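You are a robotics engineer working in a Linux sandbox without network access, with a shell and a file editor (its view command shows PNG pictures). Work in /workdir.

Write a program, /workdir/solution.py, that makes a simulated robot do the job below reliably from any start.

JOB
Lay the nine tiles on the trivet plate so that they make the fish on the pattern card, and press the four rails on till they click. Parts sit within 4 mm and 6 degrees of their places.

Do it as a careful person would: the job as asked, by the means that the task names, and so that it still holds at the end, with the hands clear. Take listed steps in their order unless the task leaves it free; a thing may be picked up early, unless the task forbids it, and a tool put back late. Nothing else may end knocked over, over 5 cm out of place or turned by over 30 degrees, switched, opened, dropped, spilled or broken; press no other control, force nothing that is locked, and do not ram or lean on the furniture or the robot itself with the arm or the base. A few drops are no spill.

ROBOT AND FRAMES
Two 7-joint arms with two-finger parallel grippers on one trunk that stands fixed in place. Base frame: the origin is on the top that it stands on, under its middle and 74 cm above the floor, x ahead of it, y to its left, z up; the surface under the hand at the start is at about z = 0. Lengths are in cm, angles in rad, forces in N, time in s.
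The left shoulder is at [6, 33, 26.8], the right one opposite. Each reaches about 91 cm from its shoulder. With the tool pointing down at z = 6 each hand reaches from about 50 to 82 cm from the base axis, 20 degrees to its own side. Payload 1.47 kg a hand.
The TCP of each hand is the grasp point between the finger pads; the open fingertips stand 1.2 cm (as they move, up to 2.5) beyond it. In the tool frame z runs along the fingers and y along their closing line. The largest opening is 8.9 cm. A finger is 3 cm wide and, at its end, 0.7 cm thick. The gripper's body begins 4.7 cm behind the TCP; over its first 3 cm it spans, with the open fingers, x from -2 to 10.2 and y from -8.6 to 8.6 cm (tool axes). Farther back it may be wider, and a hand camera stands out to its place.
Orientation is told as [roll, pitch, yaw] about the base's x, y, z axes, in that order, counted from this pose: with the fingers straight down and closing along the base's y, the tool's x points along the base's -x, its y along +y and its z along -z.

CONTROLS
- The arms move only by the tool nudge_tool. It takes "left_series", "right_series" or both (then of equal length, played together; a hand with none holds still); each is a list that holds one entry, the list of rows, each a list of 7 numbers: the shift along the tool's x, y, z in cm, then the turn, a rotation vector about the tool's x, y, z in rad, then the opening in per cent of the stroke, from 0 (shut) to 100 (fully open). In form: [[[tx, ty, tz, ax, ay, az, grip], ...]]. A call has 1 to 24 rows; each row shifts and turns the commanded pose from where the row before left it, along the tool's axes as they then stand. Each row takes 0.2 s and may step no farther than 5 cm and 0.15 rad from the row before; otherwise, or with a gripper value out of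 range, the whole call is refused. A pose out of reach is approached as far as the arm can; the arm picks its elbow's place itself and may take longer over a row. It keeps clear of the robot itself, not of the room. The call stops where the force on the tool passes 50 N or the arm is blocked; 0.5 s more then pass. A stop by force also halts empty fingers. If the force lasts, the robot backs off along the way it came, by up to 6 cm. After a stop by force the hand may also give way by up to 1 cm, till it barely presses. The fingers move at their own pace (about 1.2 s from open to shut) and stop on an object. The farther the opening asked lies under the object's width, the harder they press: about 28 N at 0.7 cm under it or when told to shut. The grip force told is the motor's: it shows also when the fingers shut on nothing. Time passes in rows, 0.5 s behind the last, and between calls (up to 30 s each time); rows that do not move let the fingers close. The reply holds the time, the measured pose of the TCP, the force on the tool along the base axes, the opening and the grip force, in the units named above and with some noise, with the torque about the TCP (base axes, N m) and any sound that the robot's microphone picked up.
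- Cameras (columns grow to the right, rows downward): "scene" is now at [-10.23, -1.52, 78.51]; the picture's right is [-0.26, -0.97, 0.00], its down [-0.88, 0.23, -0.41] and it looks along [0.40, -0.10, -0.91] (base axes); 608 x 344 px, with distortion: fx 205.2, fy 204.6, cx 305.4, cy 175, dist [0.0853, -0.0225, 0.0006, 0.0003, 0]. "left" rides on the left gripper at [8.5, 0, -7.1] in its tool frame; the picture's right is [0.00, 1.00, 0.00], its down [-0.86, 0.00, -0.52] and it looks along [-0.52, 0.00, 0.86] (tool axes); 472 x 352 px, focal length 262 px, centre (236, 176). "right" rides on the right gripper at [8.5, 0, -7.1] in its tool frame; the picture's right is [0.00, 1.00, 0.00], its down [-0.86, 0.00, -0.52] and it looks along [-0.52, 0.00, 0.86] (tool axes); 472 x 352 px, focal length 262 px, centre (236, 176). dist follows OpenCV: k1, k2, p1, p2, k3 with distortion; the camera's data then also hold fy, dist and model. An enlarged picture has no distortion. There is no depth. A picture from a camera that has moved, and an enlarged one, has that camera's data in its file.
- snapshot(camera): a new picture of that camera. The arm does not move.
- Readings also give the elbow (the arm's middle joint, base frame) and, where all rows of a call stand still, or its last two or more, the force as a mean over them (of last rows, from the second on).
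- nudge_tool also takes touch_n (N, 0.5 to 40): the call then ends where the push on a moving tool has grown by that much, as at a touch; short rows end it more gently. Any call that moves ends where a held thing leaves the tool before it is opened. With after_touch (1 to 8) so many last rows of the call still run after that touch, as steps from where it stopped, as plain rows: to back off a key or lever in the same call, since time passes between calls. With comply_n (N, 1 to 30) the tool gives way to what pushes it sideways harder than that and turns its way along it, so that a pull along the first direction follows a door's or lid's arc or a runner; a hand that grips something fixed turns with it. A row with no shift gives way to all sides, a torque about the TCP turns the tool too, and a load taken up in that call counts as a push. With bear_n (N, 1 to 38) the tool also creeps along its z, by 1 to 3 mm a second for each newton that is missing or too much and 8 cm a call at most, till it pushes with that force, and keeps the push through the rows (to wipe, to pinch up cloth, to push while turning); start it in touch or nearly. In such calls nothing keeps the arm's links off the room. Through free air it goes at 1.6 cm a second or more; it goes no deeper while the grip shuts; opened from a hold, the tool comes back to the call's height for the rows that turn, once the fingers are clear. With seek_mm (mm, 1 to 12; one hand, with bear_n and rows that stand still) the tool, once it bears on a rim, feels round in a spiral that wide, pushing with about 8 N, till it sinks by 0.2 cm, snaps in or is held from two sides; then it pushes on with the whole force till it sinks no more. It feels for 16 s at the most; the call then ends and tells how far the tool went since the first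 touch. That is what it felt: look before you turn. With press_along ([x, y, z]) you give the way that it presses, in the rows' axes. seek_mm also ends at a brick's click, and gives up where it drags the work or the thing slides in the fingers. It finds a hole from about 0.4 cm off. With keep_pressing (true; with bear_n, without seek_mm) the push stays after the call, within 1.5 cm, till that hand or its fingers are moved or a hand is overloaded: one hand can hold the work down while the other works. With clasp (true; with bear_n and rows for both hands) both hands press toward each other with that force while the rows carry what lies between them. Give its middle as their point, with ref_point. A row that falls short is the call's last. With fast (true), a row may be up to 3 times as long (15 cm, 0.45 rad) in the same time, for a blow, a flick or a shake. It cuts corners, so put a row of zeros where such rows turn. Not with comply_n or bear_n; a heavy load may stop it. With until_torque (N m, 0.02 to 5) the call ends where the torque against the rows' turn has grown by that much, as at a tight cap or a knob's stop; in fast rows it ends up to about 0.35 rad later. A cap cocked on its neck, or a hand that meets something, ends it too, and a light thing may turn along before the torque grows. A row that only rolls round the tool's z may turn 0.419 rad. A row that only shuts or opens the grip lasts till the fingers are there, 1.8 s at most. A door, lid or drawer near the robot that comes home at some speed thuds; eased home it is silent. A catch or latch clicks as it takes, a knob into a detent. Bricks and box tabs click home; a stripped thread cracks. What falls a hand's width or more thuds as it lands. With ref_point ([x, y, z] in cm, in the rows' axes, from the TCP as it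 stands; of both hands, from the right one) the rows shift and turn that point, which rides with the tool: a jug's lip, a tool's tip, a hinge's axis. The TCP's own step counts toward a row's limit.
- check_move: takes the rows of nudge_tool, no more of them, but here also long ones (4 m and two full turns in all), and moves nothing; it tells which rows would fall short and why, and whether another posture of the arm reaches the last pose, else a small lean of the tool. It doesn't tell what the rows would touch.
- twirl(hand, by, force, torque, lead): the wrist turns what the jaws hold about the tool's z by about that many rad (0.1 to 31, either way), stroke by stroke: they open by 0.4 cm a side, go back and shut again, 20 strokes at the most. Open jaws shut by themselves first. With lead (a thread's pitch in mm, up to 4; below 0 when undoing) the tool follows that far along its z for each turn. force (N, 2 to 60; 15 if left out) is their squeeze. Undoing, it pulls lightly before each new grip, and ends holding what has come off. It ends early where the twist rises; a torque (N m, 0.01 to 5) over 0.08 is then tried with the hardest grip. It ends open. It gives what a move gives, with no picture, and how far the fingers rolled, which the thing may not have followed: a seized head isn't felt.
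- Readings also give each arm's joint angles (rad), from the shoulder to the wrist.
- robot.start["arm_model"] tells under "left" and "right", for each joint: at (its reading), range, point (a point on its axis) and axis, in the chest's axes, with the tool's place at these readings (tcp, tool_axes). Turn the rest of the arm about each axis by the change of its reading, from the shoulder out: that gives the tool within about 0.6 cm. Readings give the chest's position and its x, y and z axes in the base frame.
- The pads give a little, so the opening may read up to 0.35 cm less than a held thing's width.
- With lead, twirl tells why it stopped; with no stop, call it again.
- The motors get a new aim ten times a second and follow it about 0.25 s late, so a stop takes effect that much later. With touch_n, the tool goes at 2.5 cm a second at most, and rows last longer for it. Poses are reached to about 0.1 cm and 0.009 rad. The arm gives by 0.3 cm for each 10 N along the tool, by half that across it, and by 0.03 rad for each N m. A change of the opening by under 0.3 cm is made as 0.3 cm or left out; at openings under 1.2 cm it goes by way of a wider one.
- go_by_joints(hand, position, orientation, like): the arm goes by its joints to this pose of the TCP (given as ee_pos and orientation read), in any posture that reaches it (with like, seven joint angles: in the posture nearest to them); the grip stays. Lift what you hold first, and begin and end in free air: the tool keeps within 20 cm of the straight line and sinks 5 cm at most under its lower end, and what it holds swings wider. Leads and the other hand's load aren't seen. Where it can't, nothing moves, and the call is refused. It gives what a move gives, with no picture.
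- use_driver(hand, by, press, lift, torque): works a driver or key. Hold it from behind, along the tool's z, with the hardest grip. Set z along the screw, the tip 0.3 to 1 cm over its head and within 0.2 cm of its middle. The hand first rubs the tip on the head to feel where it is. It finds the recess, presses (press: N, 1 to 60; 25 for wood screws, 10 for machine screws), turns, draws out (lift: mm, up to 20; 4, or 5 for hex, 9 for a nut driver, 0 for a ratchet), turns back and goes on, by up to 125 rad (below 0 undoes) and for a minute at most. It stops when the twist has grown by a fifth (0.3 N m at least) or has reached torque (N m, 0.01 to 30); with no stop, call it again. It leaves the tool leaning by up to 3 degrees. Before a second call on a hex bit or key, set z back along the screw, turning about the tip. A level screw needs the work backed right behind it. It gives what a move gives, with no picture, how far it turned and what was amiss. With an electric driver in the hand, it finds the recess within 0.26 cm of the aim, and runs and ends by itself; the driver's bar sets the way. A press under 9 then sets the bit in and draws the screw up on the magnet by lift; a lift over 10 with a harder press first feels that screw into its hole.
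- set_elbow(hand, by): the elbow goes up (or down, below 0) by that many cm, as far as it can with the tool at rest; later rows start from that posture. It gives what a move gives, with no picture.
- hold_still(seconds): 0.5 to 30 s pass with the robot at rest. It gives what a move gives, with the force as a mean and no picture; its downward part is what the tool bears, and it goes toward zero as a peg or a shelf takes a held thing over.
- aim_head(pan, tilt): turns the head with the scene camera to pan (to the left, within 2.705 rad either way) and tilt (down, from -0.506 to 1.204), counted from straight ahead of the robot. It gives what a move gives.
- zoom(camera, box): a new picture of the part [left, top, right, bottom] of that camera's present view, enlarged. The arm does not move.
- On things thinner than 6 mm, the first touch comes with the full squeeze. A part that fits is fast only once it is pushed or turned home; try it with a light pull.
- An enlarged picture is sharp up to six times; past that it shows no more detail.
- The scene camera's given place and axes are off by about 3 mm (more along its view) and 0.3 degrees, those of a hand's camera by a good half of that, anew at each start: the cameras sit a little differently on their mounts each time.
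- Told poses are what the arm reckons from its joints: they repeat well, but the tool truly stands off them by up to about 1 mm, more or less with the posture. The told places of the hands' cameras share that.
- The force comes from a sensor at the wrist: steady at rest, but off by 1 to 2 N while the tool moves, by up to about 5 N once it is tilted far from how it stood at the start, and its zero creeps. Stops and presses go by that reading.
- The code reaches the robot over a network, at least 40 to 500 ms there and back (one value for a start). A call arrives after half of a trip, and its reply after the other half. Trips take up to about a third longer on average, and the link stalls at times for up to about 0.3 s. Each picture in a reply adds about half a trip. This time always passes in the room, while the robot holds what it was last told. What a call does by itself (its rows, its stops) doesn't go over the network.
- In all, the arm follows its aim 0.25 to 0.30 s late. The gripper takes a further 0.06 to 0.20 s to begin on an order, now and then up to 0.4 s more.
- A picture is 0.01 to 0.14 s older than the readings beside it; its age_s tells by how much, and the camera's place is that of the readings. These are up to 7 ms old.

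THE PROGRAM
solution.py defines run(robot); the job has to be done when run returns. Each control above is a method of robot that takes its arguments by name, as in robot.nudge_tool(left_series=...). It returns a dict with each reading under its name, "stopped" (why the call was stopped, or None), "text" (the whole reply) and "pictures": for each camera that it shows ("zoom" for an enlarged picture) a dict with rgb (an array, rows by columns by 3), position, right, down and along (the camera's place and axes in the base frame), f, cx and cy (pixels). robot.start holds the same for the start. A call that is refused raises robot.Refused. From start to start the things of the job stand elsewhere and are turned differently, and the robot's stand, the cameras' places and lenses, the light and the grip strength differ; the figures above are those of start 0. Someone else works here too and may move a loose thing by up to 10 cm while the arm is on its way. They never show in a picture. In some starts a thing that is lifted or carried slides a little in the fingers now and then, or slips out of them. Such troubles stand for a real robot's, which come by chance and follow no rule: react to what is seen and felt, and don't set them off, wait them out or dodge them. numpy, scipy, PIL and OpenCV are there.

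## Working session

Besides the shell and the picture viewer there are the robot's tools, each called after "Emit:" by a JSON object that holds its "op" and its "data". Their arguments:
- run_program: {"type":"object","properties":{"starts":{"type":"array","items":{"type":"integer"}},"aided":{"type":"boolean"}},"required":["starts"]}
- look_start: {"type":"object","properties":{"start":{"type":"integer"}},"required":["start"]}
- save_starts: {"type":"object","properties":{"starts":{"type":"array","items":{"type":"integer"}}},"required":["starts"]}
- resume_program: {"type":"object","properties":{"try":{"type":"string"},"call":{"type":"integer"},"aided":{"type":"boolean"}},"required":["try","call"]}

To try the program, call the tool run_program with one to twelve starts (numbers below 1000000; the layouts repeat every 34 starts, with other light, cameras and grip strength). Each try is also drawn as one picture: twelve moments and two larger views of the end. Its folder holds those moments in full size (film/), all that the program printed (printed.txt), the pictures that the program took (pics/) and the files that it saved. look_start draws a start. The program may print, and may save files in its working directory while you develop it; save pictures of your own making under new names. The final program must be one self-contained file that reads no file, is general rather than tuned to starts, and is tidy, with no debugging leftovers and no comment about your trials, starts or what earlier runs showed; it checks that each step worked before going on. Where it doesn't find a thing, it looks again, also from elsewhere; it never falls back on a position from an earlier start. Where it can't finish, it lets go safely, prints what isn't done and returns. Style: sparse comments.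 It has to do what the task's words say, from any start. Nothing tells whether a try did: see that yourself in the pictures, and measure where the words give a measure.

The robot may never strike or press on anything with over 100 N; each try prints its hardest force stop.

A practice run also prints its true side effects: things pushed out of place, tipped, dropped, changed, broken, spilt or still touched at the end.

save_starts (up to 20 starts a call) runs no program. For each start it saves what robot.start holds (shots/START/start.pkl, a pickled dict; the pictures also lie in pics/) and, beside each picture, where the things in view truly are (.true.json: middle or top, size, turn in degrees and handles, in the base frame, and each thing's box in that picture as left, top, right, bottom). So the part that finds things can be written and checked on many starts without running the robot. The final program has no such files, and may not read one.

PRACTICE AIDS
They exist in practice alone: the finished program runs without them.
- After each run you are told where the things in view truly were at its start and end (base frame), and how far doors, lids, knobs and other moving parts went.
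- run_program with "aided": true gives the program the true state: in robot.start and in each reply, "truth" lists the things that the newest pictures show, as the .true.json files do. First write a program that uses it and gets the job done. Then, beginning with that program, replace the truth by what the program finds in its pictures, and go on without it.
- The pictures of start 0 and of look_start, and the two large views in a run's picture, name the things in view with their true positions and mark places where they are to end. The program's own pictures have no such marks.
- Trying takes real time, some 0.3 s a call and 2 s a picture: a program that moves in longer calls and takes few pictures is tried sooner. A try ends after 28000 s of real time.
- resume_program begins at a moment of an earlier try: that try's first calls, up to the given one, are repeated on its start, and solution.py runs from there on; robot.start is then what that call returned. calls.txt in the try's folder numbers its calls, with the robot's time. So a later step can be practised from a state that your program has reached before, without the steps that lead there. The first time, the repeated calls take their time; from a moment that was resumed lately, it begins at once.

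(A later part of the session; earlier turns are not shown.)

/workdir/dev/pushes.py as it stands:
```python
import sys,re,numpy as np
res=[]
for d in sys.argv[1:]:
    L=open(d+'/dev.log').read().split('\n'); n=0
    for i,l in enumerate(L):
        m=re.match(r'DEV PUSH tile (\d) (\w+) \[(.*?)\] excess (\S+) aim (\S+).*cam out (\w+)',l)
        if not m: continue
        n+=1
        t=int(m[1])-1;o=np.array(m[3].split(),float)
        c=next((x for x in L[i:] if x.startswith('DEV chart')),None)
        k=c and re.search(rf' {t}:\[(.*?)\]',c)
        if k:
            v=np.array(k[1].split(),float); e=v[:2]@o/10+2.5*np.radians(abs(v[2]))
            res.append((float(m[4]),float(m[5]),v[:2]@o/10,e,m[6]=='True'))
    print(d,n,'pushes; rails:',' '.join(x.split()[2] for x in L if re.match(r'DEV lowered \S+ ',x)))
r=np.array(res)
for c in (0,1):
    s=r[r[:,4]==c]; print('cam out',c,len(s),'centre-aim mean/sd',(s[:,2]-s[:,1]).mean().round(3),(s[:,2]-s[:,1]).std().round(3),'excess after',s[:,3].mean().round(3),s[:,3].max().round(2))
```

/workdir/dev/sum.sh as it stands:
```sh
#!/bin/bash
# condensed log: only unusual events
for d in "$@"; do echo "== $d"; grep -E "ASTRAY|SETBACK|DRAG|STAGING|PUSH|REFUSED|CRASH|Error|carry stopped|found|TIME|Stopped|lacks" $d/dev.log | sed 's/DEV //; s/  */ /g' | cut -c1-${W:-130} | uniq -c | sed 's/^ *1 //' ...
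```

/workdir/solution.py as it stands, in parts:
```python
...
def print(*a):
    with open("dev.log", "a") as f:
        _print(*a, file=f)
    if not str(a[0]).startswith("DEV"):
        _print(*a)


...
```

Emit:
{"op": "run_program", "data": {"starts": [53,56,57,58,59,60,62,64,65,67,42,47]}}

```text
start 53: the program ran to its end; ended at 608 s after 373 calls; force stops 0; side effects: none; picture: runs/025_start53/film.png
truly, at the start (base frame, cm): trivet plate middle [40.4, -20.1, 1.0], turned 100.0 degrees; sgraffito tile middle [29.2, -41.5, 0.6], turned -152.0 degrees; sgraffito tile middle [19.1, -6.3, 0.6], turned -157.0 degrees; sgraffito tile middle [39.0, 20.6, 0.6], turned 83.0 degrees; sgraffito tile middle [32.9, -55.4, 0.6], turned 7.0 degrees; sgraffito tile middle [21.9, 7.9, 0.6], turned 19.0 degrees; sgraffito tile middle [17.6, -29.1, 0.6], turned -155.0 degrees; sgraffito tile middle [23.2, -50.8, 0.6], turned 128.0 degrees; sgraffito tile middle [12.7, 19.7, 0.6], turned 154.0 degrees; sgraffito tile middle [48.0, -0.6, 0.6], turned -30.0 degrees; long rail middle [34.5, 2.5, 0.6], turned -65.0 degrees; short rail middle [56.9, 9.5, 0.6], turned 106.0 degrees; long rail middle [40.1, -43.2, 0.6], turned -90.0 degrees; short rail middle [53.0, -49.0, 0.6], turned 97.0 degrees; pattern card middle [64.9, -20.0, 13.3], turned -90.0 degrees
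truly, at the end (base frame, cm): trivet plate middle [40.4, -20.1, 1.0], turned 100.0 degrees; sgraffito tile middle [38.1, -25.6, 1.5], turned 100.0 degrees; sgraffito tile middle [37.4, -20.7, 1.5], turned 100.0 degrees; sgraffito tile middle [36.4, -15.7, 1.5], turned 100.0 degrees; sgraffito tile middle [43.1, -24.7, 1.5], turned 100.0 degrees; sgraffito tile middle [42.3, -19.8, 1.5], turned 100.0 degrees; sgraffito tile middle [41.4, -14.9, 1.5], turned 100.0 degrees; sgraffito tile middle [48.0, -23.9, 1.5], turned 100.0 degrees; sgraffito tile middle [47.2, -18.9, 1.5], turned 100.0 degrees; sgraffito tile middle [46.3, -14.0, 1.5], turned 100.0 degrees; long rail middle [50.8, -18.3, 1.5], turned -80.0 degrees; short rail middle [40.7, -11.2, 1.5], turned -80.0 degrees; long rail middle [33.6, -21.3, 1.5], turned -80.0 degrees; short rail middle [43.7, -28.4, 1.5], turned 100.0 degrees
The fish is laid and the four rails are pressed on.

start 56: the program ran to its end; ended at 742 s after 403 calls; force stops 0; side effects: none; picture: runs/025_start56/film.png
truly, at the start (base frame, cm): trivet plate middle [39.2, 13.8, 1.0], turned -130.0 degrees; sgraffito tile middle [32.5, -19.7, 0.6], turned -135.0 degrees; sgraffito tile middle [44.6, 31.5, 0.6], turned 139.0 degrees; sgraffito tile middle [55.8, 42.0, 0.6], turned -162.0 degrees; sgraffito tile middle [19.3, -0.8, 0.6], turned -54.0 degrees; sgraffito tile middle [57.5, 61.5, 0.6], turned 128.0 degrees; sgraffito tile middle [25.3, 29.8, 0.6], turned 3.0 degrees; sgraffito tile middle [9.7, 20.1, 0.6], turned 79.0 degrees; sgraffito tile middle [31.6, 50.2, 0.6], turned -30.0 degrees; sgraffito tile middle [64.1, 51.7, 0.6], turned 65.0 degrees; long rail middle [60.3, 34.3, 0.6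], turned 41.0 degrees; short rail middle [64.3, 25.7, 0.6], turned -76.0 degrees; long rail middle [23.7, -7.3, 0.6], turned -135.0 degrees; short rail middle [23.4, -16.5, 0.6], turned -46.0 degrees; pattern card middle [60.0, -3.4, 13.3], turned -135.0 degrees
truly, at the end (base frame, cm): trivet plate middle [39.2, 13.8, 1.0], turned -130.0 degrees; sgraffito tile middle [44.8, 15.7, 1.5], turned -130.0 degrees; sgraffito tile middle [41.6, 11.8, 1.5], turned -130.0 degrees; sgraffito tile middle [38.5, 7.8, 1.5], turned -129.0 degrees; sgraffito tile middle [41.0, 18.9, 1.5], turned -130.0 degrees; sgraffito tile middle [37.8, 15.1, 1.5], turned -130.0 degrees; sgraffito tile middle [34.6, 11.1, 1.5], turned -128.0 degrees; sgraffito tile middle [37.2, 22.1, 1.5], turned -130.0 degrees; sgraffito tile middle [33.9, 18.2, 1.5], turned -130.0 degrees; sgraffito tile middle [30.7, 14.3, 1.5], turned -129.0 degrees; long rail middle [44.6, 9.4, 1.5], turned 50.0 degrees; short rail middle [43.4, 21.7, 1.5], turned -129.0 degrees; long rail middle [31.1, 20.5, 1.5], turned -130.0 degrees; short rail middle [32.3, 8.2, 1.5], turned -130.0 degrees
The fish is laid and the four rails are pressed on.

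start 57: the program ran to its end; ended at 790 s after 444 calls; force stops 0; side effects: none; picture: runs/025_start57/film.png
truly, at the start (base frame, cm): trivet plate middle [36.2, -13.9, 1.0], turned -89.0 degrees; sgraffito tile middle [31.1, -31.0, 0.6], turned -161.0 degrees; sgraffito tile middle [32.0, 7.4, 0.6], turned 49.0 degrees; sgraffito tile middle [31.5, 31.1, 0.6], turned -3.0 degrees; sgraffito tile middle [10.6, -19.0, 0.6], turned 39.0 degrees; sgraffito tile middle [14.4, -4.3, 0.6], turned 83.0 degrees; sgraffito tile middle [43.3, -31.4, 0.6], turned -76.0 degrees; sgraffito tile middle [31.2, -42.1, 0.6], turned 138.0 degrees; sgraffito tile middle [17.9, 15.4, 0.6], turned 50.0 degrees; sgraffito tile middle [22.1, 0.9, 0.6], turned -171.0 degrees; long rail middle [41.3, 9.4, 0.6], turned -89.0 degrees; short rail middle [46.2, 14.2, 0.6], turned 4.0 degrees; long rail middle [18.5, -41.7, 0.6], turned -82.0 degrees; short rail middle [60.7, -41.0, 0.6], turned -61.0 degrees; pattern card middle [65.3, -9.8, 13.3], turned -90.0 degrees
truly, at the end (base frame, cm): trivet plate middle [36.2, -13.9, 1.0], turned -89.0 degrees; sgraffito tile middle [39.4, -8.8, 1.5], turned -89.0 degrees; sgraffito tile middle [39.5, -13.8, 1.5], turned -89.0 degrees; sgraffito tile middle [39.5, -18.9, 1.5], turned -89.0 degrees; sgraffito tile middle [34.4, -8.8, 1.5], turned -89.0 degrees; sgraffito tile middle [34.5, -13.8, 1.5], turned -89.0 degrees; sgraffito tile middle [34.5, -18.9, 1.5], turned -89.0 degrees; sgraffito tile middle [29.3, -9.0, 1.5], turned -89.0 degrees; sgraffito tile middle [29.4, -14.1, 1.5], turned -89.0 degrees; sgraffito tile middle [29.5, -19.1, 1.5], turned -89.0 degrees; long rail middle [25.7, -14.2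, 1.5], turned -89.0 degrees; short rail middle [34.3, -5.2, 1.5], turned 91.0 degrees; long rail middle [43.2, -13.8, 1.5], turned -89.0 degrees; short rail middle [34.6, -22.7, 1.5], turned 91.0 degrees
The fish is laid and the four rails are pressed on.

start 58: the program ran to its end; ended at 809 s after 470 calls; force stops 0; side effects: none; picture: runs/025_start58/film.png
truly, at the start (base frame, cm): trivet plate middle [42.5, -13.3, 1.0], turned 175.0 degrees; sgraffito tile middle [26.8, -34.2, 0.6], turned 5.0 degrees; sgraffito tile middle [23.4, -5.1, 0.6], turned -18.0 degrees; sgraffito tile middle [39.1, 31.2, 0.6], turned 104.0 degrees; sgraffito tile middle [25.7, -48.7, 0.6], turned -7.0 degrees; sgraffito tile middle [14.9, -11.0, 0.6], turned 88.0 degrees; sgraffito tile middle [34.3, 5.4, 0.6], turned 50.0 degrees; sgraffito tile middle [26.1, -20.3, 0.6], turned 179.0 degrees; sgraffito tile middle [27.9, 16.1, 0.6], turned 18.0 degrees; sgraffito tile middle [18.7, 15.3, 0.6], turned 105.0 degrees; long rail middle [43.6, 12.1, 0.6], turned -80.0 degrees; short rail middle [56.3, 18.0, 0.6], turned -81.0 degrees; long rail middle [39.3, -45.0, 0.6], turned -66.0 degrees; short rail middle [55.6, -38.4, 0.6], turned 155.0 degrees; pattern card middle [64.5, -7.9, 13.3], turned -90.0 degrees
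truly, at the end (base frame, cm): trivet plate middle [42.5, -13.3, 1.0], turned 175.0 degrees; sgraffito tile middle [47.2, -17.0, 1.5], turned 175.0 degrees; sgraffito tile middle [42.2, -16.5, 1.5], turned 175.0 degrees; sgraffito tile middle [37.2, -16.1, 1.5], turned 175.0 degrees; sgraffito tile middle [47.6, -12.0, 1.5], turned 175.0 degrees; sgraffito tile middle [42.6, -11.5, 1.5], turned 175.0 degrees; sgraffito tile middle [37.6, -11.1, 1.5], turned 175.0 degrees; sgraffito tile middle [48.0, -7.0, 1.5], turned 175.0 degrees; sgraffito tile middle [43.1, -6.5, 1.5], turned 175.0 degrees; sgraffito tile middle [38.1, -6.1, 1.5], turned 175.0 degrees; long rail middle [43.5, -2.8, 1.5], turned -6.0 degrees; short rail middle [33.9, -10.7, 1.5], turned -5.0 degrees; long rail middle [41.8, -20.2, 1.5], turned -5.0 degrees; short rail middle [51.4, -12.3, 1.5], turned 175.0 degrees
The fish is laid and the four rails are pressed on.

start 59: the program ran to its end; ended at 1181 s after 602 calls; force stops 0; side effects: none; picture: runs/025_start59/film.png
truly, at the start (base frame, cm): trivet plate middle [33.9, -12.8, 1.0], turned -89.0 degrees; sgraffito tile middle [0.3, -22.0, 0.6], turned 175.0 degrees; sgraffito tile middle [2.9, 19.1, 0.6], turned 34.0 degrees; sgraffito tile middle [20.5, 6.0, 0.6], turned -178.0 degrees; sgraffito tile middle [29.6, 3.3, 0.6], turned -156.0 degrees; sgraffito tile middle [29.1, -36.1, 0.6], turned -135.0 degrees; sgraffito tile middle [26.8, -27.4, 0.6], turned -85.0 degrees; sgraffito tile middle [49.7, 19.5, 0.6], turned 40.0 degrees; sgraffito tile middle [27.2, 21.2, 0.6], turned -134.0 degrees; long rail middle [38.1, 8.7, 0.6], turned -91.0 degrees; short rail middle [42.5, 9.0, 0.6], turned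 0.0 degrees; long rail middle [36.7, -40.8, 0.6], turned -90.0 degrees; short rail middle [51.6, -44.2, 0.6], turned 53.0 degrees; pattern card middle [58.1, -11.3, 13.3], turned -91.0 degrees
truly, at the end (base frame, cm): trivet plate middle [33.9, -12.8, 1.0], turned -89.0 degrees; sgraffito tile middle [37.1, -7.8, 1.5], turned -90.0 degrees; sgraffito tile middle [37.2, -12.8, 1.5], turned -89.0 degrees; sgraffito tile middle [37.2, -17.8, 1.5], turned -89.0 degrees; sgraffito tile middle [32.1, -7.7, 1.5], turned -90.0 degrees; sgraffito tile middle [32.1, -12.8, 1.5], turned -89.0 degrees; sgraffito tile middle [32.2, -17.8, 1.5], turned -89.0 degrees; sgraffito tile middle [27.1, -7.8, 1.5], turned -90.0 degrees; sgraffito tile middle [27.1, -12.8, 1.5], turned -89.0 degrees; sgraffito tile middle [27.2, -17.8, 1.5], turned -90.0 degrees; long rail middle [23.3, -12.9, 1.5], turned -89.0 degrees; short rail middle [32.0, -4.0, 1.5], turned 91.0 degrees; long rail middle [40.8, -12.7, 1.5], turned -89.0 degrees; short rail middle [32.2, -21.5, 1.5], turned -89.0 degrees
The fish is laid and the four rails are pressed on.

start 60: the program ran to its end; ended at 807 s after 459 calls; force stops 0; side effects: none; picture: runs/025_start60/film.png
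truly, at the start (base frame, cm): trivet plate middle [34.0, -15.7, 1.0], turned -85.0 degrees; sgraffito tile middle [19.1, -48.6, 0.6], turned 124.0 degrees; sgraffito tile middle [36.7, 7.7, 0.6], turned -113.0 degrees; sgraffito tile middle [17.2, 11.7, 0.6], turned -91.0 degrees; sgraffito tile middle [34.1, -49.8, 0.6], turned -129.0 degrees; sgraffito tile middle [16.8, -20.1, 0.6], turned 168.0 degrees; sgraffito tile middle [46.8, -36.0, 0.6], turned 55.0 degrees; sgraffito tile middle [20.1, -39.7, 0.6], turned -4.0 degrees; sgraffito tile middle [8.5, -12.8, 0.6], turned -40.0 degrees; sgraffito tile middle [32.4, 17.4, 0.6], turned 46.0 degrees; long rail middle [42.8, 15.3, 0.6], turned -92.0 degrees; short rail middle [58.8, 15.5, 0.6], turned 5.0 degrees; long rail middle [45.7, -55.1, 0.6], turned 66.0 degrees; short rail middle [31.2, -37.0, 0.6], turned 43.0 degrees; pattern card middle [66.2, -15.6, 13.3], turned -91.0 degrees
truly, at the end (base frame, cm): trivet plate middle [34.0, -15.7, 1.0], turned -85.0 degrees; sgraffito tile middle [36.8, -10.4, 1.5], turned -84.0 degrees; sgraffito tile middle [37.0, -15.5, 1.5], turned -84.0 degrees; sgraffito tile middle [37.5, -20.4, 1.5], turned -84.0 degrees; sgraffito tile middle [31.8, -10.9, 1.5], turned -85.0 degrees; sgraffito tile middle [32.0, -15.9, 1.5], turned -84.0 degrees; sgraffito tile middle [32.5, -20.9, 1.5], turned -84.0 degrees; sgraffito tile middle [26.8, -11.3, 1.5], turned -85.0 degrees; sgraffito tile middle [27.1, -16.4, 1.5], turned -84.0 degrees; sgraffito tile middle [27.6, -21.4, 1.5], turned -84.0 degrees; long rail middle [23.5, -16.7, 1.5], turned -85.0 degrees; short rail middle [33.0, -24.6, 1.5], turned 95.0 degrees; long rail middle [40.9, -15.1, 1.5], turned 95.0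 degrees; short rail middle [31.4, -7.2, 1.5], turned 95.0 degrees
The fish is laid and the four rails are pressed on.

start 62: the program ran to its end; ended at 719 s after 401 calls; force stops 0; side effects: none; picture: runs/025_start62/film.png
truly, at the start (base frame, cm): trivet plate middle [31.7, -15.5, 1.0], turned -90.0 degrees; sgraffito tile middle [18.8, -38.5, 0.6], turned -112.0 degrees; sgraffito tile middle [26.6, 6.0, 0.6], turned -55.0 degrees; sgraffito tile middle [27.4, 16.5, 0.6], turned -94.0 degrees; sgraffito tile middle [12.7, -11.9, 0.6], turned 3.0 degrees; sgraffito tile middle [27.1, -30.0, 0.6], turned -179.0 degrees; sgraffito tile middle [16.1, 5.8, 0.6], turned 151.0 degrees; sgraffito tile middle [41.4, 5.2, 0.6], turned 108.0 degrees; long rail middle [52.1, 13.5, 0.6], turned 4.0 degrees; short rail middle [37.8, 30.5, 0.6], turned 134.0 degrees; long rail middle [35.9, -40.7, 0.6], turned -87.0 degrees; short rail middle [48.4, -48.7, 0.6], turned 155.0 degrees; pattern card middle [57.2, -15.3, 13.3], turned -93.0 degrees
truly, at the end (base frame, cm): trivet plate middle [31.7, -15.5, 1.0], turned -90.0 degrees; sgraffito tile middle [34.9, -10.5, 1.5], turned -90.0 degrees; sgraffito tile middle [34.7, -15.6, 1.5], turned -90.0 degrees; sgraffito tile middle [34.8, -20.6, 1.5], turned -90.0 degrees; sgraffito tile middle [29.9, -10.5, 1.5], turned -90.0 degrees; sgraffito tile middle [29.7, -15.6, 1.5], turned -90.0 degrees; sgraffito tile middle [29.8, -20.6, 1.5], turned -90.0 degrees; sgraffito tile middle [24.8, -10.5, 1.5], turned -91.0 degrees; sgraffito tile middle [24.7, -15.5, 1.5], turned -90.0 degrees; sgraffito tile middle [24.8, -20.5, 1.5], turned -90.0 degrees; long rail middle [38.6, -15.5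, 1.5], turned 90.0 degrees; short rail middle [29.9, -6.8, 1.5], turned 90.0 degrees; long rail middle [21.1, -15.5, 1.5], turned 90.0 degrees; short rail middle [29.8, -24.3, 1.5], turned -90.0 degrees
The fish is laid and the four rails are pressed on.

start 64: the program ran to its end; ended at 906 s after 488 calls; force stops 0; side effects: none; picture: runs/025_start64/film.png
truly, at the start (base frame, cm): trivet plate middle [32.0, -21.3, 1.0], turned -171.0 degrees; sgraffito tile middle [41.2, -3.6, 0.6], turned -105.0 degrees; sgraffito tile middle [10.1, -15.1, 0.6], turned -2.0 degrees; sgraffito tile middle [41.4, -41.2, 0.6], turned 149.0 degrees; sgraffito tile middle [30.0, 23.8, 0.6], turned 61.0 degrees; sgraffito tile middle [30.2, -40.9, 0.6], turned 101.0 degrees; sgraffito tile middle [15.8, -24.4, 0.6], turned -84.0 degrees; sgraffito tile middle [51.3, 7.2, 0.6], turned 70.0 degrees; sgraffito tile middle [27.4, 8.0, 0.6], turned 150.0 degrees; long rail middle [43.0, 20.6, 0.6], turned -132.0 degrees; short rail middle [16.0, 0.5, 0.6], turned -180.0 degrees; short rail middle [43.9, -54.8, 0.6], turned 33.0 degrees; pattern card middle [64.6, -20.5, 13.3], turned -93.0 degrees
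truly, at the end (base frame, cm): trivet plate middle [32.0, -21.3, 1.0], turned -171.0 degrees; sgraffito tile middle [37.6, -23.7, 1.5], turned -171.0 degrees; sgraffito tile middle [32.6, -24.3, 1.5], turned -171.0 degrees; sgraffito tile middle [27.7, -25.2, 1.5], turned -171.0 degrees; sgraffito tile middle [36.8, -18.8, 1.5], turned -171.0 degrees; sgraffito tile middle [31.9, -19.4, 1.5], turned -171.0 degrees; sgraffito tile middle [26.9, -20.2, 1.5], turned -171.0 degrees; sgraffito tile middle [36.1, -13.9, 1.5], turned -171.0 degrees; sgraffito tile middle [31.1, -14.5, 1.5], turned -171.0 degrees; sgraffito tile middle [26.1, -15.3, 1.5], turned -170.0 degrees; long rail middle [30.3, -10.9, 1.5], turned -171.0 degrees; short rail middle [40.3, -18.2, 1.5], turned -171.0 degrees; long rail middle [33.1, -28.1, 1.5], turned 9.0 degrees; short rail middle [23.1, -20.9, 1.5], turned -171.0 degrees
The fish is laid and the four rails are pressed on.

start 65: the program ran to its end; ended at 766 s after 452 calls; force stops 0; side effects: none; picture: runs/025_start65/film.png
truly, at the start (base frame, cm): trivet plate middle [35.5, -21.7, 1.0], turned -88.0 degrees; sgraffito tile middle [46.6, -39.6, 0.6], turned 97.0 degrees; sgraffito tile middle [12.4, -16.7, 0.6], turned 173.0 degrees; sgraffito tile middle [20.5, 0.3, 0.6], turned -172.0 degrees; sgraffito tile middle [34.3, -54.7, 0.6], turned -8.0 degrees; sgraffito tile middle [17.4, -28.8, 0.6], turned -63.0 degrees; sgraffito tile middle [48.1, -49.1, 0.6], turned -61.0 degrees; sgraffito tile middle [26.9, -39.9, 0.6], turned -175.0 degrees; sgraffito tile middle [26.8, 22.6, 0.6], turned 174.0 degrees; sgraffito tile middle [14.7, 9.4, 0.6], turned -162.0 degrees; long rail middle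 [39.8, 8.2, 0.6], turned -54.0 degrees; short rail middle [29.5, 9.8, 0.6], turned -173.0 degrees; short rail middle [51.3, -25.6, 0.6], turned -173.0 degrees; pattern card middle [64.8, -22.3, 13.3], turned -91.0 degrees
truly, at the end (base frame, cm): trivet plate middle [35.5, -21.7, 1.0], turned -88.0 degrees; sgraffito tile middle [38.5, -16.5, 1.5], turned -88.0 degrees; sgraffito tile middle [38.6, -21.6, 1.5], turned -87.0 degrees; sgraffito tile middle [38.9, -26.6, 1.5], turned -87.0 degrees; sgraffito tile middle [33.5, -16.8, 1.5], turned -87.0 degrees; sgraffito tile middle [33.6, -21.8, 1.5], turned -87.0 degrees; sgraffito tile middle [33.9, -26.8, 1.5], turned -87.0 degrees; sgraffito tile middle [28.4, -17.0, 1.5], turned -88.0 degrees; sgraffito tile middle [28.6, -22.1, 1.5], turned -87.0 degrees; sgraffito tile middle [28.9, -27.1, 1.5], turned -87.0 degrees; long rail middle [42.4, -21.4, 1.5], turned -88.0 degrees; short rail middle [34.1, -30.6, 1.5], turned -88.0 degrees; long rail middle [25.0, -22.2, 1.5], turned -87.0 degrees; short rail middle [33.3, -13.1, 1.5], turned -88.0 degrees
The fish is laid and the four rails are pressed on.

start 67: the program ran to its end; ended at 786 s after 433 calls; force stops 0; side effects: none; picture: runs/025_start67/film.png
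truly, at the start (base frame, cm): trivet plate middle [41.6, -10.9, 1.0], turned -44.0 degrees; sgraffito tile middle [45.7, -44.6, 0.6], turned 145.0 degrees; sgraffito tile middle [58.0, -20.4, 0.6], turned -48.0 degrees; sgraffito tile middle [12.5, -18.1, 0.6], turned -77.0 degrees; sgraffito tile middle [53.4, -33.7, 0.6], turned 119.0 degrees; sgraffito tile middle [20.5, -31.2, 0.6], turned 166.0 degrees; sgraffito tile middle [25.2, -22.0, 0.6], turned -49.0 degrees; sgraffito tile middle [34.3, -28.4, 0.6], turned 27.0 degrees; sgraffito tile middle [4.1, 13.0, 0.6], turned -119.0 degrees; sgraffito tile middle [24.1, -0.3, 0.6], turned -86.0 degrees; long rail middle [3.1, -14.5, 0.6], turned 59.0 degrees; short rail middle [15.6, 7.4, 0.6], turned -8.0 degrees; long rail middle [65.9, -43.0, 0.6], turned 128.0 degrees; short rail middle [37.9, -39.4, 0.6], turned 117.0 degrees; pattern card middle [68.2, -4.2, 13.3], turned -46.0 degrees
truly, at the end (base frame, cm): trivet plate middle [41.6, -10.9, 1.0], turned -44.0 degrees; sgraffito tile middle [40.2, -5.0, 1.5], turned -44.0 degrees; sgraffito tile middle [43.7, -8.6, 1.5], turned -44.0 degrees; sgraffito tile middle [47.4, -12.0, 1.5], turned -44.0 degrees; sgraffito tile middle [36.7, -8.7, 1.5], turned -44.0 degrees; sgraffito tile middle [40.3, -12.3, 1.5], turned -44.0 degrees; sgraffito tile middle [44.0, -15.6, 1.5], turned -44.0 degrees; sgraffito tile middle [33.2, -12.4, 1.5], turned -45.0 degrees; sgraffito tile middle [36.8, -15.9, 1.5], turned -44.0 degrees; sgraffito tile middle [40.5, -19.3, 1.5], turned -44.0 degrees; long rail middle [34.3, -18.5, 1.5], turned -44.0 degrees; short rail middle [34.0, -6.2, 1.5], turned -43.0 degrees; long rail middle [46.4, -5.9, 1.5], turned 136.0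 degrees; short rail middle [46.7, -18.2, 1.5], turned 137.0 degrees
The fish is laid and the four rails are pressed on.

start 42: the program ran to its end; ended at 960 s after 526 calls; force stops 0; side effects: none; picture: runs/025_start42/film.png
truly, at the start (base frame, cm): trivet plate middle [33.4, -11.8, 1.0], turned -37.0 degrees; sgraffito tile middle [51.6, -28.6, 0.6], turned -144.0 degrees; sgraffito tile middle [24.0, -31.9, 0.6], turned -151.0 degrees; sgraffito tile middle [17.8, -24.0, 0.6], turned -62.0 degrees; sgraffito tile middle [26.8, -41.4, 0.6], turned -102.0 degrees; sgraffito tile middle [14.5, -4.9, 0.6], turned -99.0 degrees; sgraffito tile middle [45.2, -23.9, 0.6], turned 173.0 degrees; sgraffito tile middle [36.6, -45.0, 0.6], turned -113.0 degrees; sgraffito tile middle [-1.8, -9.8, 0.6], turned 44.0 degrees; sgraffito tile middle [14.0, 17.7, 0.6], turned 91.0 degrees; long rail middle [24.8, 7.6, 0.6], turned 38.0 degrees; short rail middle [26.5, 24.8, 0.6], turned -179.0 degrees; long rail middle [55.4, -22.0, 0.6], turned -39.0 degrees; short rail middle [54.7, -8.9, 0.6], turned -135.0 degrees; pattern card middle [54.1, 10.2, 13.3], turned -47.0 degrees
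truly, at the end (base frame, cm): trivet plate middle [33.4, -11.8, 1.0], turned -37.0 degrees; sgraffito tile middle [31.4, -6.2, 1.5], turned -37.0 degrees; sgraffito tile middle [35.4, -9.3, 1.5], turned -37.0 degrees; sgraffito tile middle [39.3, -12.3, 1.5], turned -37.0 degrees; sgraffito tile middle [28.3, -10.1, 1.5], turned -37.0 degrees; sgraffito tile middle [32.3, -13.2, 1.5], turned -37.0 degrees; sgraffito tile middle [36.3, -16.3, 1.5], turned -37.0 degrees; sgraffito tile middle [25.3, -14.1, 1.5], turned -37.0 degrees; sgraffito tile middle [29.2, -17.2, 1.5], turned -37.0 degrees; sgraffito tile middle [33.2, -20.2, 1.5], turned -37.0 degrees; long rail middle [27.0, -20.2, 1.5], turned 143.0 degrees; short rail middle [39.2, -18.5, 1.5], turned 143.0 degrees; long rail middle [37.6, -6.3, 1.5], turned -37.0 degrees; short rail middle [25.3, -7.9, 1.5], turned 143.0 degrees
The fish is laid and the four rails are pressed on.

start 47: the program ran to its end; ended at 664 s after 360 calls; force stops 0; side effects: none; picture: runs/025_start47/film.png
truly, at the start (base frame, cm): trivet plate middle [39.8, -15.9, 1.0], turned -93.0 degrees; sgraffito tile middle [13.9, -19.7, 0.6], turned -136.0 degrees; sgraffito tile middle [36.8, 29.8, 0.6], turned 133.0 degrees; sgraffito tile middle [16.8, 16.0, 0.6], turned 105.0 degrees; sgraffito tile middle [34.1, -41.8, 0.6], turned 104.0 degrees; sgraffito tile middle [16.6, -11.3, 0.6], turned -66.0 degrees; sgraffito tile middle [27.0, -34.4, 0.6], turned -93.0 degrees; sgraffito tile middle [54.2, -45.3, 0.6], turned -7.0 degrees; sgraffito tile middle [33.1, 17.4, 0.6], turned 162.0 degrees; sgraffito tile middle [18.3, 6.0, 0.6], turned -149.0 degrees; long rail middle [40.5, 7.3,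 0.6], turned -90.0 degrees; short rail middle [47.2, 17.5, 0.6], turned 161.0 degrees; long rail middle [42.4, -39.6, 0.6], turned -88.0 degrees; short rail middle [48.3, -37.6, 0.6], turned 3.0 degrees; pattern card middle [65.9, -14.9, 13.3], turned -91.0 degrees
truly, at the end (base frame, cm): trivet plate middle [39.8, -15.9, 1.0], turned -93.0 degrees; sgraffito tile middle [43.1, -11.0, 1.5], turned -93.0 degrees; sgraffito tile middle [43.0, -16.0, 1.5], turned -93.0 degrees; sgraffito tile middle [42.7, -21.0, 1.5], turned -93.0 degrees; sgraffito tile middle [38.1, -10.7, 1.5], turned -93.0 degrees; sgraffito tile middle [38.0, -15.8, 1.5], turned -93.0 degrees; sgraffito tile middle [37.7, -20.8, 1.5], turned -93.0 degrees; sgraffito tile middle [33.1, -10.4, 1.5], turned -93.0 degrees; sgraffito tile middle [32.9, -15.4, 1.5], turned -92.0 degrees; sgraffito tile middle [32.7, -20.5, 1.5], turned -93.0 degrees; long rail middle [29.2, -15.4, 1.5], turned -93.0 degrees; short rail middle [38.4, -7.0, 1.5], turned 87.0 degrees; long rail middle [46.7, -16.2, 1.5], turned -93.0 degrees; short rail middle [37.6, -24.5, 1.5], turned 87.0 degrees
The fish is laid and the four rails are pressed on.
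```

```bash
cd /workdir && cp solution.py tmp/sol025.py && cat > dev/final_dev.py <<'EOF'
import sys,re,numpy as np
C=np.array([(x,y) for y in (1,0,-1) for x in (-1,0,1)],float)
for d in sys.argv[1:]:
    c=[l for l in open(d+'/dev.log') if l.startswith('DEV chart')][-1]
    v={int(m[1]):np.array(m[2].split(),float) for m in re.finditer(r' (\d):\[(.*?)\]',c)}
    if len(v)<9: continue
    a=np.array([v[i] for i in range(9)])
    print(d[5:],'max dev 5.0: %.1f  5.1: %.1f  turn %.1f'%(np.linalg.norm(a[:,:2]+0.4*C,axis=1).max(),np.linalg.norm(a[:,:2]-0.6*C,axis=1).max(),np.abs(a[:,2]).max()),'mean',a[:,:2].mean(0).round(1))
EOF
python3 dev/final_dev.py runs/02[45]_*; python3 dev/pushes.py runs/025_*; W=100 dev/sum.sh runs/025_* | grep -vE "PUSH|STAGING|head survey 13|carry stopped"
```

```text
024_start44 max dev 5.0: 2.4  5.1: 2.0  turn 1.0 mean [ 0.6 -0.9]
024_start46 max dev 5.0: 1.7  5.1: 0.9  turn 0.4 mean [-0.3 -0.2]
024_start48 max dev 5.0: 2.4  5.1: 1.4  turn 0.2 mean [-1.1  0.2]
024_start50 max dev 5.0: 1.8  5.1: 1.1  turn 0.2 mean [-0.1  0.1]
024_start52 max dev 5.0: 1.6  5.1: 1.6  turn 0.8 mean [-0.5 -0.2]
024_start55 max dev 5.0: 1.7  5.1: 1.2  turn 0.6 mean [ 0.4 -0.3]
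024_start66 max dev 5.0: 2.6  5.1: 2.1  turn 0.2 mean [-0.3  0.2]
025_start42 max dev 5.0: 1.3  5.1: 1.0  turn 0.2 mean [ 0.2 -0. ]
025_start47 max dev 5.0: 1.9  5.1: 1.4  turn 0.5 mean [-0.4 -0.3]
025_start53 max dev 5.0: 1.7  5.1: 0.8  turn 0.3 mean [-0.1  0.3]
025_start56 max dev 5.0: 1.8  5.1: 1.8  turn 1.4 mean [ 0.1 -0.7]
025_start57 max dev 5.0: 2.1  5.1: 1.7  turn 0.5 mean [-0.6 -0.2]
025_start58 max dev 5.0: 1.4  5.1: 1.0  turn 0.1 mean [0.2 0.3]
025_start59 max dev 5.0: 1.6  5.1: 1.1  turn 0.4 mean [-0.2  0.2]
025_start60 max dev 5.0: 2.7  5.1: 2.4  turn 0.6 mean [ 0.  -1.2]
025_start62 max dev 5.0: 2.6  5.1: 2.5  turn 0.5 mean [ 0.4 -0.8]
025_start64 max dev 5.0: 2.7  5.1: 2.1  turn 1.4 mean [-1.4 -0.1]
025_start65 max dev 5.0: 1.6  5.1: 1.7  turn 0.7 mean [-0.3 -0.7]
025_start67 max dev 5.0: 1.9  5.1: 1.6  turn 1.6 mean [-0.2 -0.4]
runs/025_start42 5 pushes; rails: 0.73 1.02 1.1 1.05 1.05 0.62 1.37 0.74 1.31 1.39 0.59
runs/025_start47 3 pushes; rails: 0.75 0.74 1.23 0.78 0.69
runs/025_start53 3 pushes; rails: 0.78 0.73 0.95 0.72
runs/025_start56 5 pushes; rails: 0.64 0.72 0.92 0.74
runs/025_start57 7 pushes; rails: 0.72 0.71 0.68 1.05 1.2 0.9
runs/025_start58 7 pushes; rails: 0.74 0.63 0.84 0.72
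runs/025_start59 2 pushes; rails: 0.96 1.13 0.6 0.65 0.92
runs/025_start60 4 pushes; rails: 0.96 0.57 1.13 0.69 0.73
runs/025_start62 2 pushes; rails: 0.63 0.94 0.59 0.94
runs/025_start64 10 pushes; rails: 0.61 1.04 0.69 1.19 0.58 0.66
runs/025_start65 7 pushes; rails: 0.76 0.82 1.19 0.72 0.97
runs/025_start67 5 pushes; rails: 0.78 0.62 0.79 0.75
cam out 0 27 centre-aim mean/sd 0.067 0.085 excess after 0.037 0.2
cam out 1 33 centre-aim mean/sd -0.03 0.079 excess after -0.045 0.1
== runs/025_start42
SETBACK tile 2 is not in the fingers 136.5 
found tile 2 [ 24.2 -32. 1.2] [0. 0.] 
SETBACK tile 8 is not in the fingers 287.9 
found tile 8 [ -1.4 -10.3 1.2] [0. 0.] 
SETBACK tile 7 is not in the fingers 462.0 
found tile 7 [ 30.6 -42.3 1.2] [0. 0.] 
DRAG a short rail [-5.1 -2.1] left 1.9 [ 0. 0. -1.]
SETBACK a short rail is not in the fingers 659.1 
found a short rail [ 50.6 -10.4 1.2] [0. 0.] 
== runs/025_start47
== runs/025_start53
head survey 12 True lacks [7] [0, 1, 0, 1]
SETBACK a long rail is not in the fingers 486.5 
found a long rail [35.3 2.6 1.2] [0. 0.] 
== runs/025_start56
REFUSED left [-0.97 -0.56 0.47 1.8 0.26 1.85 2.64] [ 1.6 0. -2.6 0.9 0. 2.24 1.5 ] [25. 62. 59.] 2
SETBACK tile 5 is not in the fingers 54.5 
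found tile 5 [63. 65.9 1.2] [0. 0.] 
SETBACK a short rail is not in the fingers 441.0 
found a short rail [64.4 25.2 1.2] [0. 0.] 
== runs/025_start57
head survey 12 True lacks [] [0, 1, 0]
== runs/025_start58
SETBACK tile 2 is not in the fingers 104.6 
found tile 2 [26.4 -7. 1.2] [0. 0.] 
SETBACK tile 2 is not in the fingers 125.9 
found tile 2 [25.7 2.2 1.2] [0. 0.] 
SETBACK tile 7 is not in the fingers 346.6 
found tile 7 [ 30.7 -17.3 2.1] [-25. 0.] 
SETBACK a long rail is not in the fingers 752.6 
found a long rail [ 40. -38.7 1.2] [0. 0.] 
== runs/025_start59
head survey 12 True lacks [4] [0, 1, 0, 1]
SETBACK tile 5 is not in the fingers 78.5 
found tile 5 [29.5 3.4 1.2] [0. 0.] 
REFUSED right [ 1.01 -0.24 0.25 2.43 0.07 0.95 -0.71] [ 1.06 0.43 0.62 2.01 -0.34 0.81 -0.3 ] [ 3. 1
REFUSED right [ 1.08 0.1 0.39 2.21 -0.13 0.89 -0.51] [ 1.06 0.43 0.62 2.01 -0.34 0.81 -0.3 ] [ 3. 19
REFUSED right [ 1.08 0.1 0.39 2.21 -0.13 0.89 -0.51] [ 1.07 0.26 0.5 2.11 -0.24 0.85 -0.4 ] [ 8. 16.
SETBACK go_by_joints refused: it found no way there; nothing moved 126.1 
REFUSED right [ 1.08 0.1 0.39 2.21 -0.13 0.89 -0.51] [ 1.05 0.42 0.62 2.01 -0.34 0.81 -1.87] [ 3. 19
REFUSED right [ 1.08 0.1 0.39 2.21 -0.13 0.89 -0.51] [ 1.07 0.26 0.5 2.11 -0.23 0.85 -1.19] [ 8. 16.
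REFUSED right [ 1.08 0.18 0.44 2.16 -0.18 0.87 -0.85] [ 1.07 0.26 0.5 2.11 -0.23 0.85 -1.19] [ 8. 16
SETBACK go_by_joints refused: it found no way there; nothing moved 129.2 
REFUSED right [ 1.11 -0.24 0.1 2.44 0.03 0.94 0.15] [ 1.31 0.37 0.34 2.02 -0.17 0.78 2.73] [ 3. 19. 
REFUSED right [ 1.13 0.07 0.3 2.22 -0.08 0.86 1.44] [ 1.31 0.37 0.34 2.02 -0.17 0.78 2.73] [ 3. 19. 
REFUSED right [ 1.13 0.07 0.3 2.22 -0.08 0.86 1.44] [ 1.22 0.22 0.32 2.12 -0.13 0.82 2.09] [ 8. 16. 
SETBACK go_by_joints refused: it found no way there; nothing moved 136.2 
DRAG tile 2 [ 3.9 -3.9] right 2.9 [ 0. 0. -1.]
REFUSED right [ 1.13 0.07 0.3 2.22 -0.08 0.86 1.44] [ 0.8 0.52 0.91 1.99 -0.53 0.89 -1.15] [ 3. 19. 
REFUSED right [ 1.13 0.07 0.3 2.22 -0.08 0.86 1.44] [ 0.97 0.29 0.61 2.11 -0.31 0.88 0.15] [ 8. 15. 
REFUSED right [ 1.03 0.18 0.47 2.16 -0.2 0.87 0.8 ] [ 0.97 0.29 0.61 2.11 -0.31 0.88 0.15] [ 8. 15. 
SETBACK go_by_joints refused: it found no way there; nothing moved 144.9 
DRAG tile 2 [ 3.9 -3.9] right 2.3 [-0.06 0.29 -0.96]
REFUSED right [ 0.64 0.16 0.34 2. -0.06 1. 0.92] [ 0.61 0.44 0.98 2.2 -0.31 0.49 2.55] [ 2. 19. 10.]
REFUSED right [ 0.65 0.3 0.64 2.1 -0.17 0.75 1.73] [ 0.61 0.44 0.98 2.2 -0.31 0.49 2.55] [ 2. 19. 10
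REFUSED right [ 0.67 0.36 0.77 2.15 -0.21 0.62 2.12] [ 0.61 0.44 0.98 2.2 -0.31 0.49 2.55] [ 2. 19. 
SETBACK go_by_joints refused: it found no way there; nothing moved 156.8 
DRAG tile 2 [ 3.9 -3.9] right 3.3 [-0.43 0.29 -0.85]
REFUSED right [ 0.67 0.36 0.77 2.15 -0.21 0.62 2.12] [ 0.66 0.56 0.87 1.99 0.17 0.84 -1.8 ] [ 3. 19.
REFUSED right [ 0.67 0.36 0.77 2.15 -0.21 0.62 2.12] [ 0.66 0.46 0.82 2.07 -0.02 0.73 0.16] [ 8. 19.
REFUSED right [ 0.67 0.36 0.77 2.15 -0.21 0.62 2.12] [ 0.67 0.41 0.8 2.11 -0.11 0.67 1.14] [10. 18. 
SETBACK go_by_joints refused: it found no way there; nothing moved 156.8 
DRAG tile 2 [ 3.9 -3.9] right 0.6 [ 0. 0. -1.]
REFUSED right [ 1.45 -0.45 0.07 2.4 0.03 1.2 -1.09] [ 0.8 0.52 0.91 1.99 -0.53 0.89 -2.72] [ 3. 19. 
REFUSED right [ 1.17 0.03 0.44 2.19 -0.25 1.04 -1.91] [ 0.8 0.52 0.91 1.99 -0.53 0.89 -2.72] [ 3. 19
REFUSED right [ 0.96 0.28 0.7 2.09 -0.4 0.98 -2.31] [ 0.8 0.52 0.91 1.99 -0.53 0.89 -2.72] [ 3. 19. 
SETBACK go_by_joints refused: it found no way there; nothing moved 175.1 
DRAG tile 2 [ 3.9 -3.9] right 2.3 [-0.06 0.29 -0.96]
REFUSED right [ 0.96 0.28 0.7 2.09 -0.4 0.98 -2.31] [ 0.61 0.44 0.98 2.2 -0.31 0.49 -0.59] [ 2. 19. 
REFUSED right [ 0.78 0.37 0.85 2.14 -0.36 0.74 -1.44] [ 0.61 0.44 0.98 2.2 -0.31 0.49 -0.59] [ 2. 19
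REFUSED right [ 0.69 0.41 0.92 2.18 -0.33 0.61 -1.02] [ 0.61 0.44 0.98 2.2 -0.31 0.49 -0.59] [ 2. 19
SETBACK go_by_joints refused: it found no way there; nothing moved 183.7 
DRAG tile 2 [ 3.9 -3.9] right 2.9 [ 0. 0. -1.]
REFUSED right [ 0.69 0.41 0.92 2.18 -0.33 0.61 -1.02] [ 0.8 0.52 0.91 1.99 -0.53 0.89 -1.93] [ 3. 19
REFUSED right [ 0.69 0.41 0.92 2.18 -0.33 0.61 -1.02] [ 0.75 0.46 0.92 2.08 -0.43 0.75 -1.47] [ 3. 1
REFUSED right [ 0.71 0.44 0.93 2.13 -0.38 0.68 -1.25] [ 0.75 0.46 0.92 2.08 -0.43 0.75 -1.47] [ 3. 1
SETBACK go_by_joints refused: it found no way there; nothing moved 190.1 
DRAG tile 2 [ 3.9 -3.9] right 2.2 [ 0. 0. -1.]
REFUSED right [ 1.02 0.14 0.69 2.05 -0.11 0.98 -1.58] [ 1.04 0.41 0.63 2. -0.32 0.83 1.86] [ 3. 19. 
REFUSED right [ 1.05 0.27 0.64 2.03 -0.21 0.91 0.13] [ 1.04 0.41 0.63 2. -0.32 0.83 1.86] [ 3. 19. 1
REFUSED right [ 1.05 0.27 0.64 2.03 -0.21 0.91 0.13] [ 1.05 0.34 0.63 2.01 -0.27 0.87 1. ] [ 2. 18. 
SETBACK go_by_joints refused: it found no way there; nothing moved 199.3 
DRAG tile 2 [ 3.9 -3.9] left 0.9 [ 0.29 0.43 -0.85]
SETBACK tile 8 is not in the fingers 392.1 
found tile 8 [46. 12.3 1.8] [-9. 8.] 
SETBACK tile 3 is not in the fingers 587.3 
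found tile 3 [23.9 1.1 1.2] [0. 0.] 
SETBACK tile 3 is not in the fingers 614.0 
head survey 12 True lacks [3] [0, 1, 0, 1]
found tile 3 [28.1 -2. 2.1] [ -3. -17.] 
SETBACK tile 3 is not where it was seen 663.7 
head survey 12 True lacks [3] [0, 1, 0, 1]
found tile 3 [28.1 -2. 2.2] [-0. 29.] 
REFUSED right [ 1.02 -0.12 -1.24 1.72 0.04 1.58 1.02] [ 1.6 0. -2.6 0.9 0. 2.24 1.5 ] [ 25. -62. 59.
SETBACK tile 9 is not in the fingers 828.5 
found tile 9 [27.1 10.2 1.2] [0. 0.] 
SETBACK a long rail is not in the fingers 1115.1 
found a long rail [ 28. -37.5 1.2] [0. 0.] 
== runs/025_start60
head survey 12 True lacks [1] [0, 1, 0, 1]
SETBACK tile 5 is not in the fingers 79.1 
found tile 5 [ 26. -17.7 2.1] [0. 0.] 
SETBACK a short rail is not in the fingers 504.7 
found a short rail [ 31.5 -36.1 1.2] [0. 0.] 
SETBACK a short rail is not in the fingers 608.6 
found a short rail [64. 23.1 1.2] [0. 0.] 
== runs/025_start62
head survey 12 True lacks [7] [0, 1, 0, 1]
== runs/025_start64
head survey 11 True lacks [1] [1, 0, 0]
== runs/025_start65
head survey 12 True lacks [] [0, 0, 1]
== runs/025_start67
SETBACK the fingers did not get down round tile 5 48.4 
SETBACK tile 6 is not in the fingers 208.0 
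found tile 6 [ 17. -27. 1.2] [0. 0.] 
```

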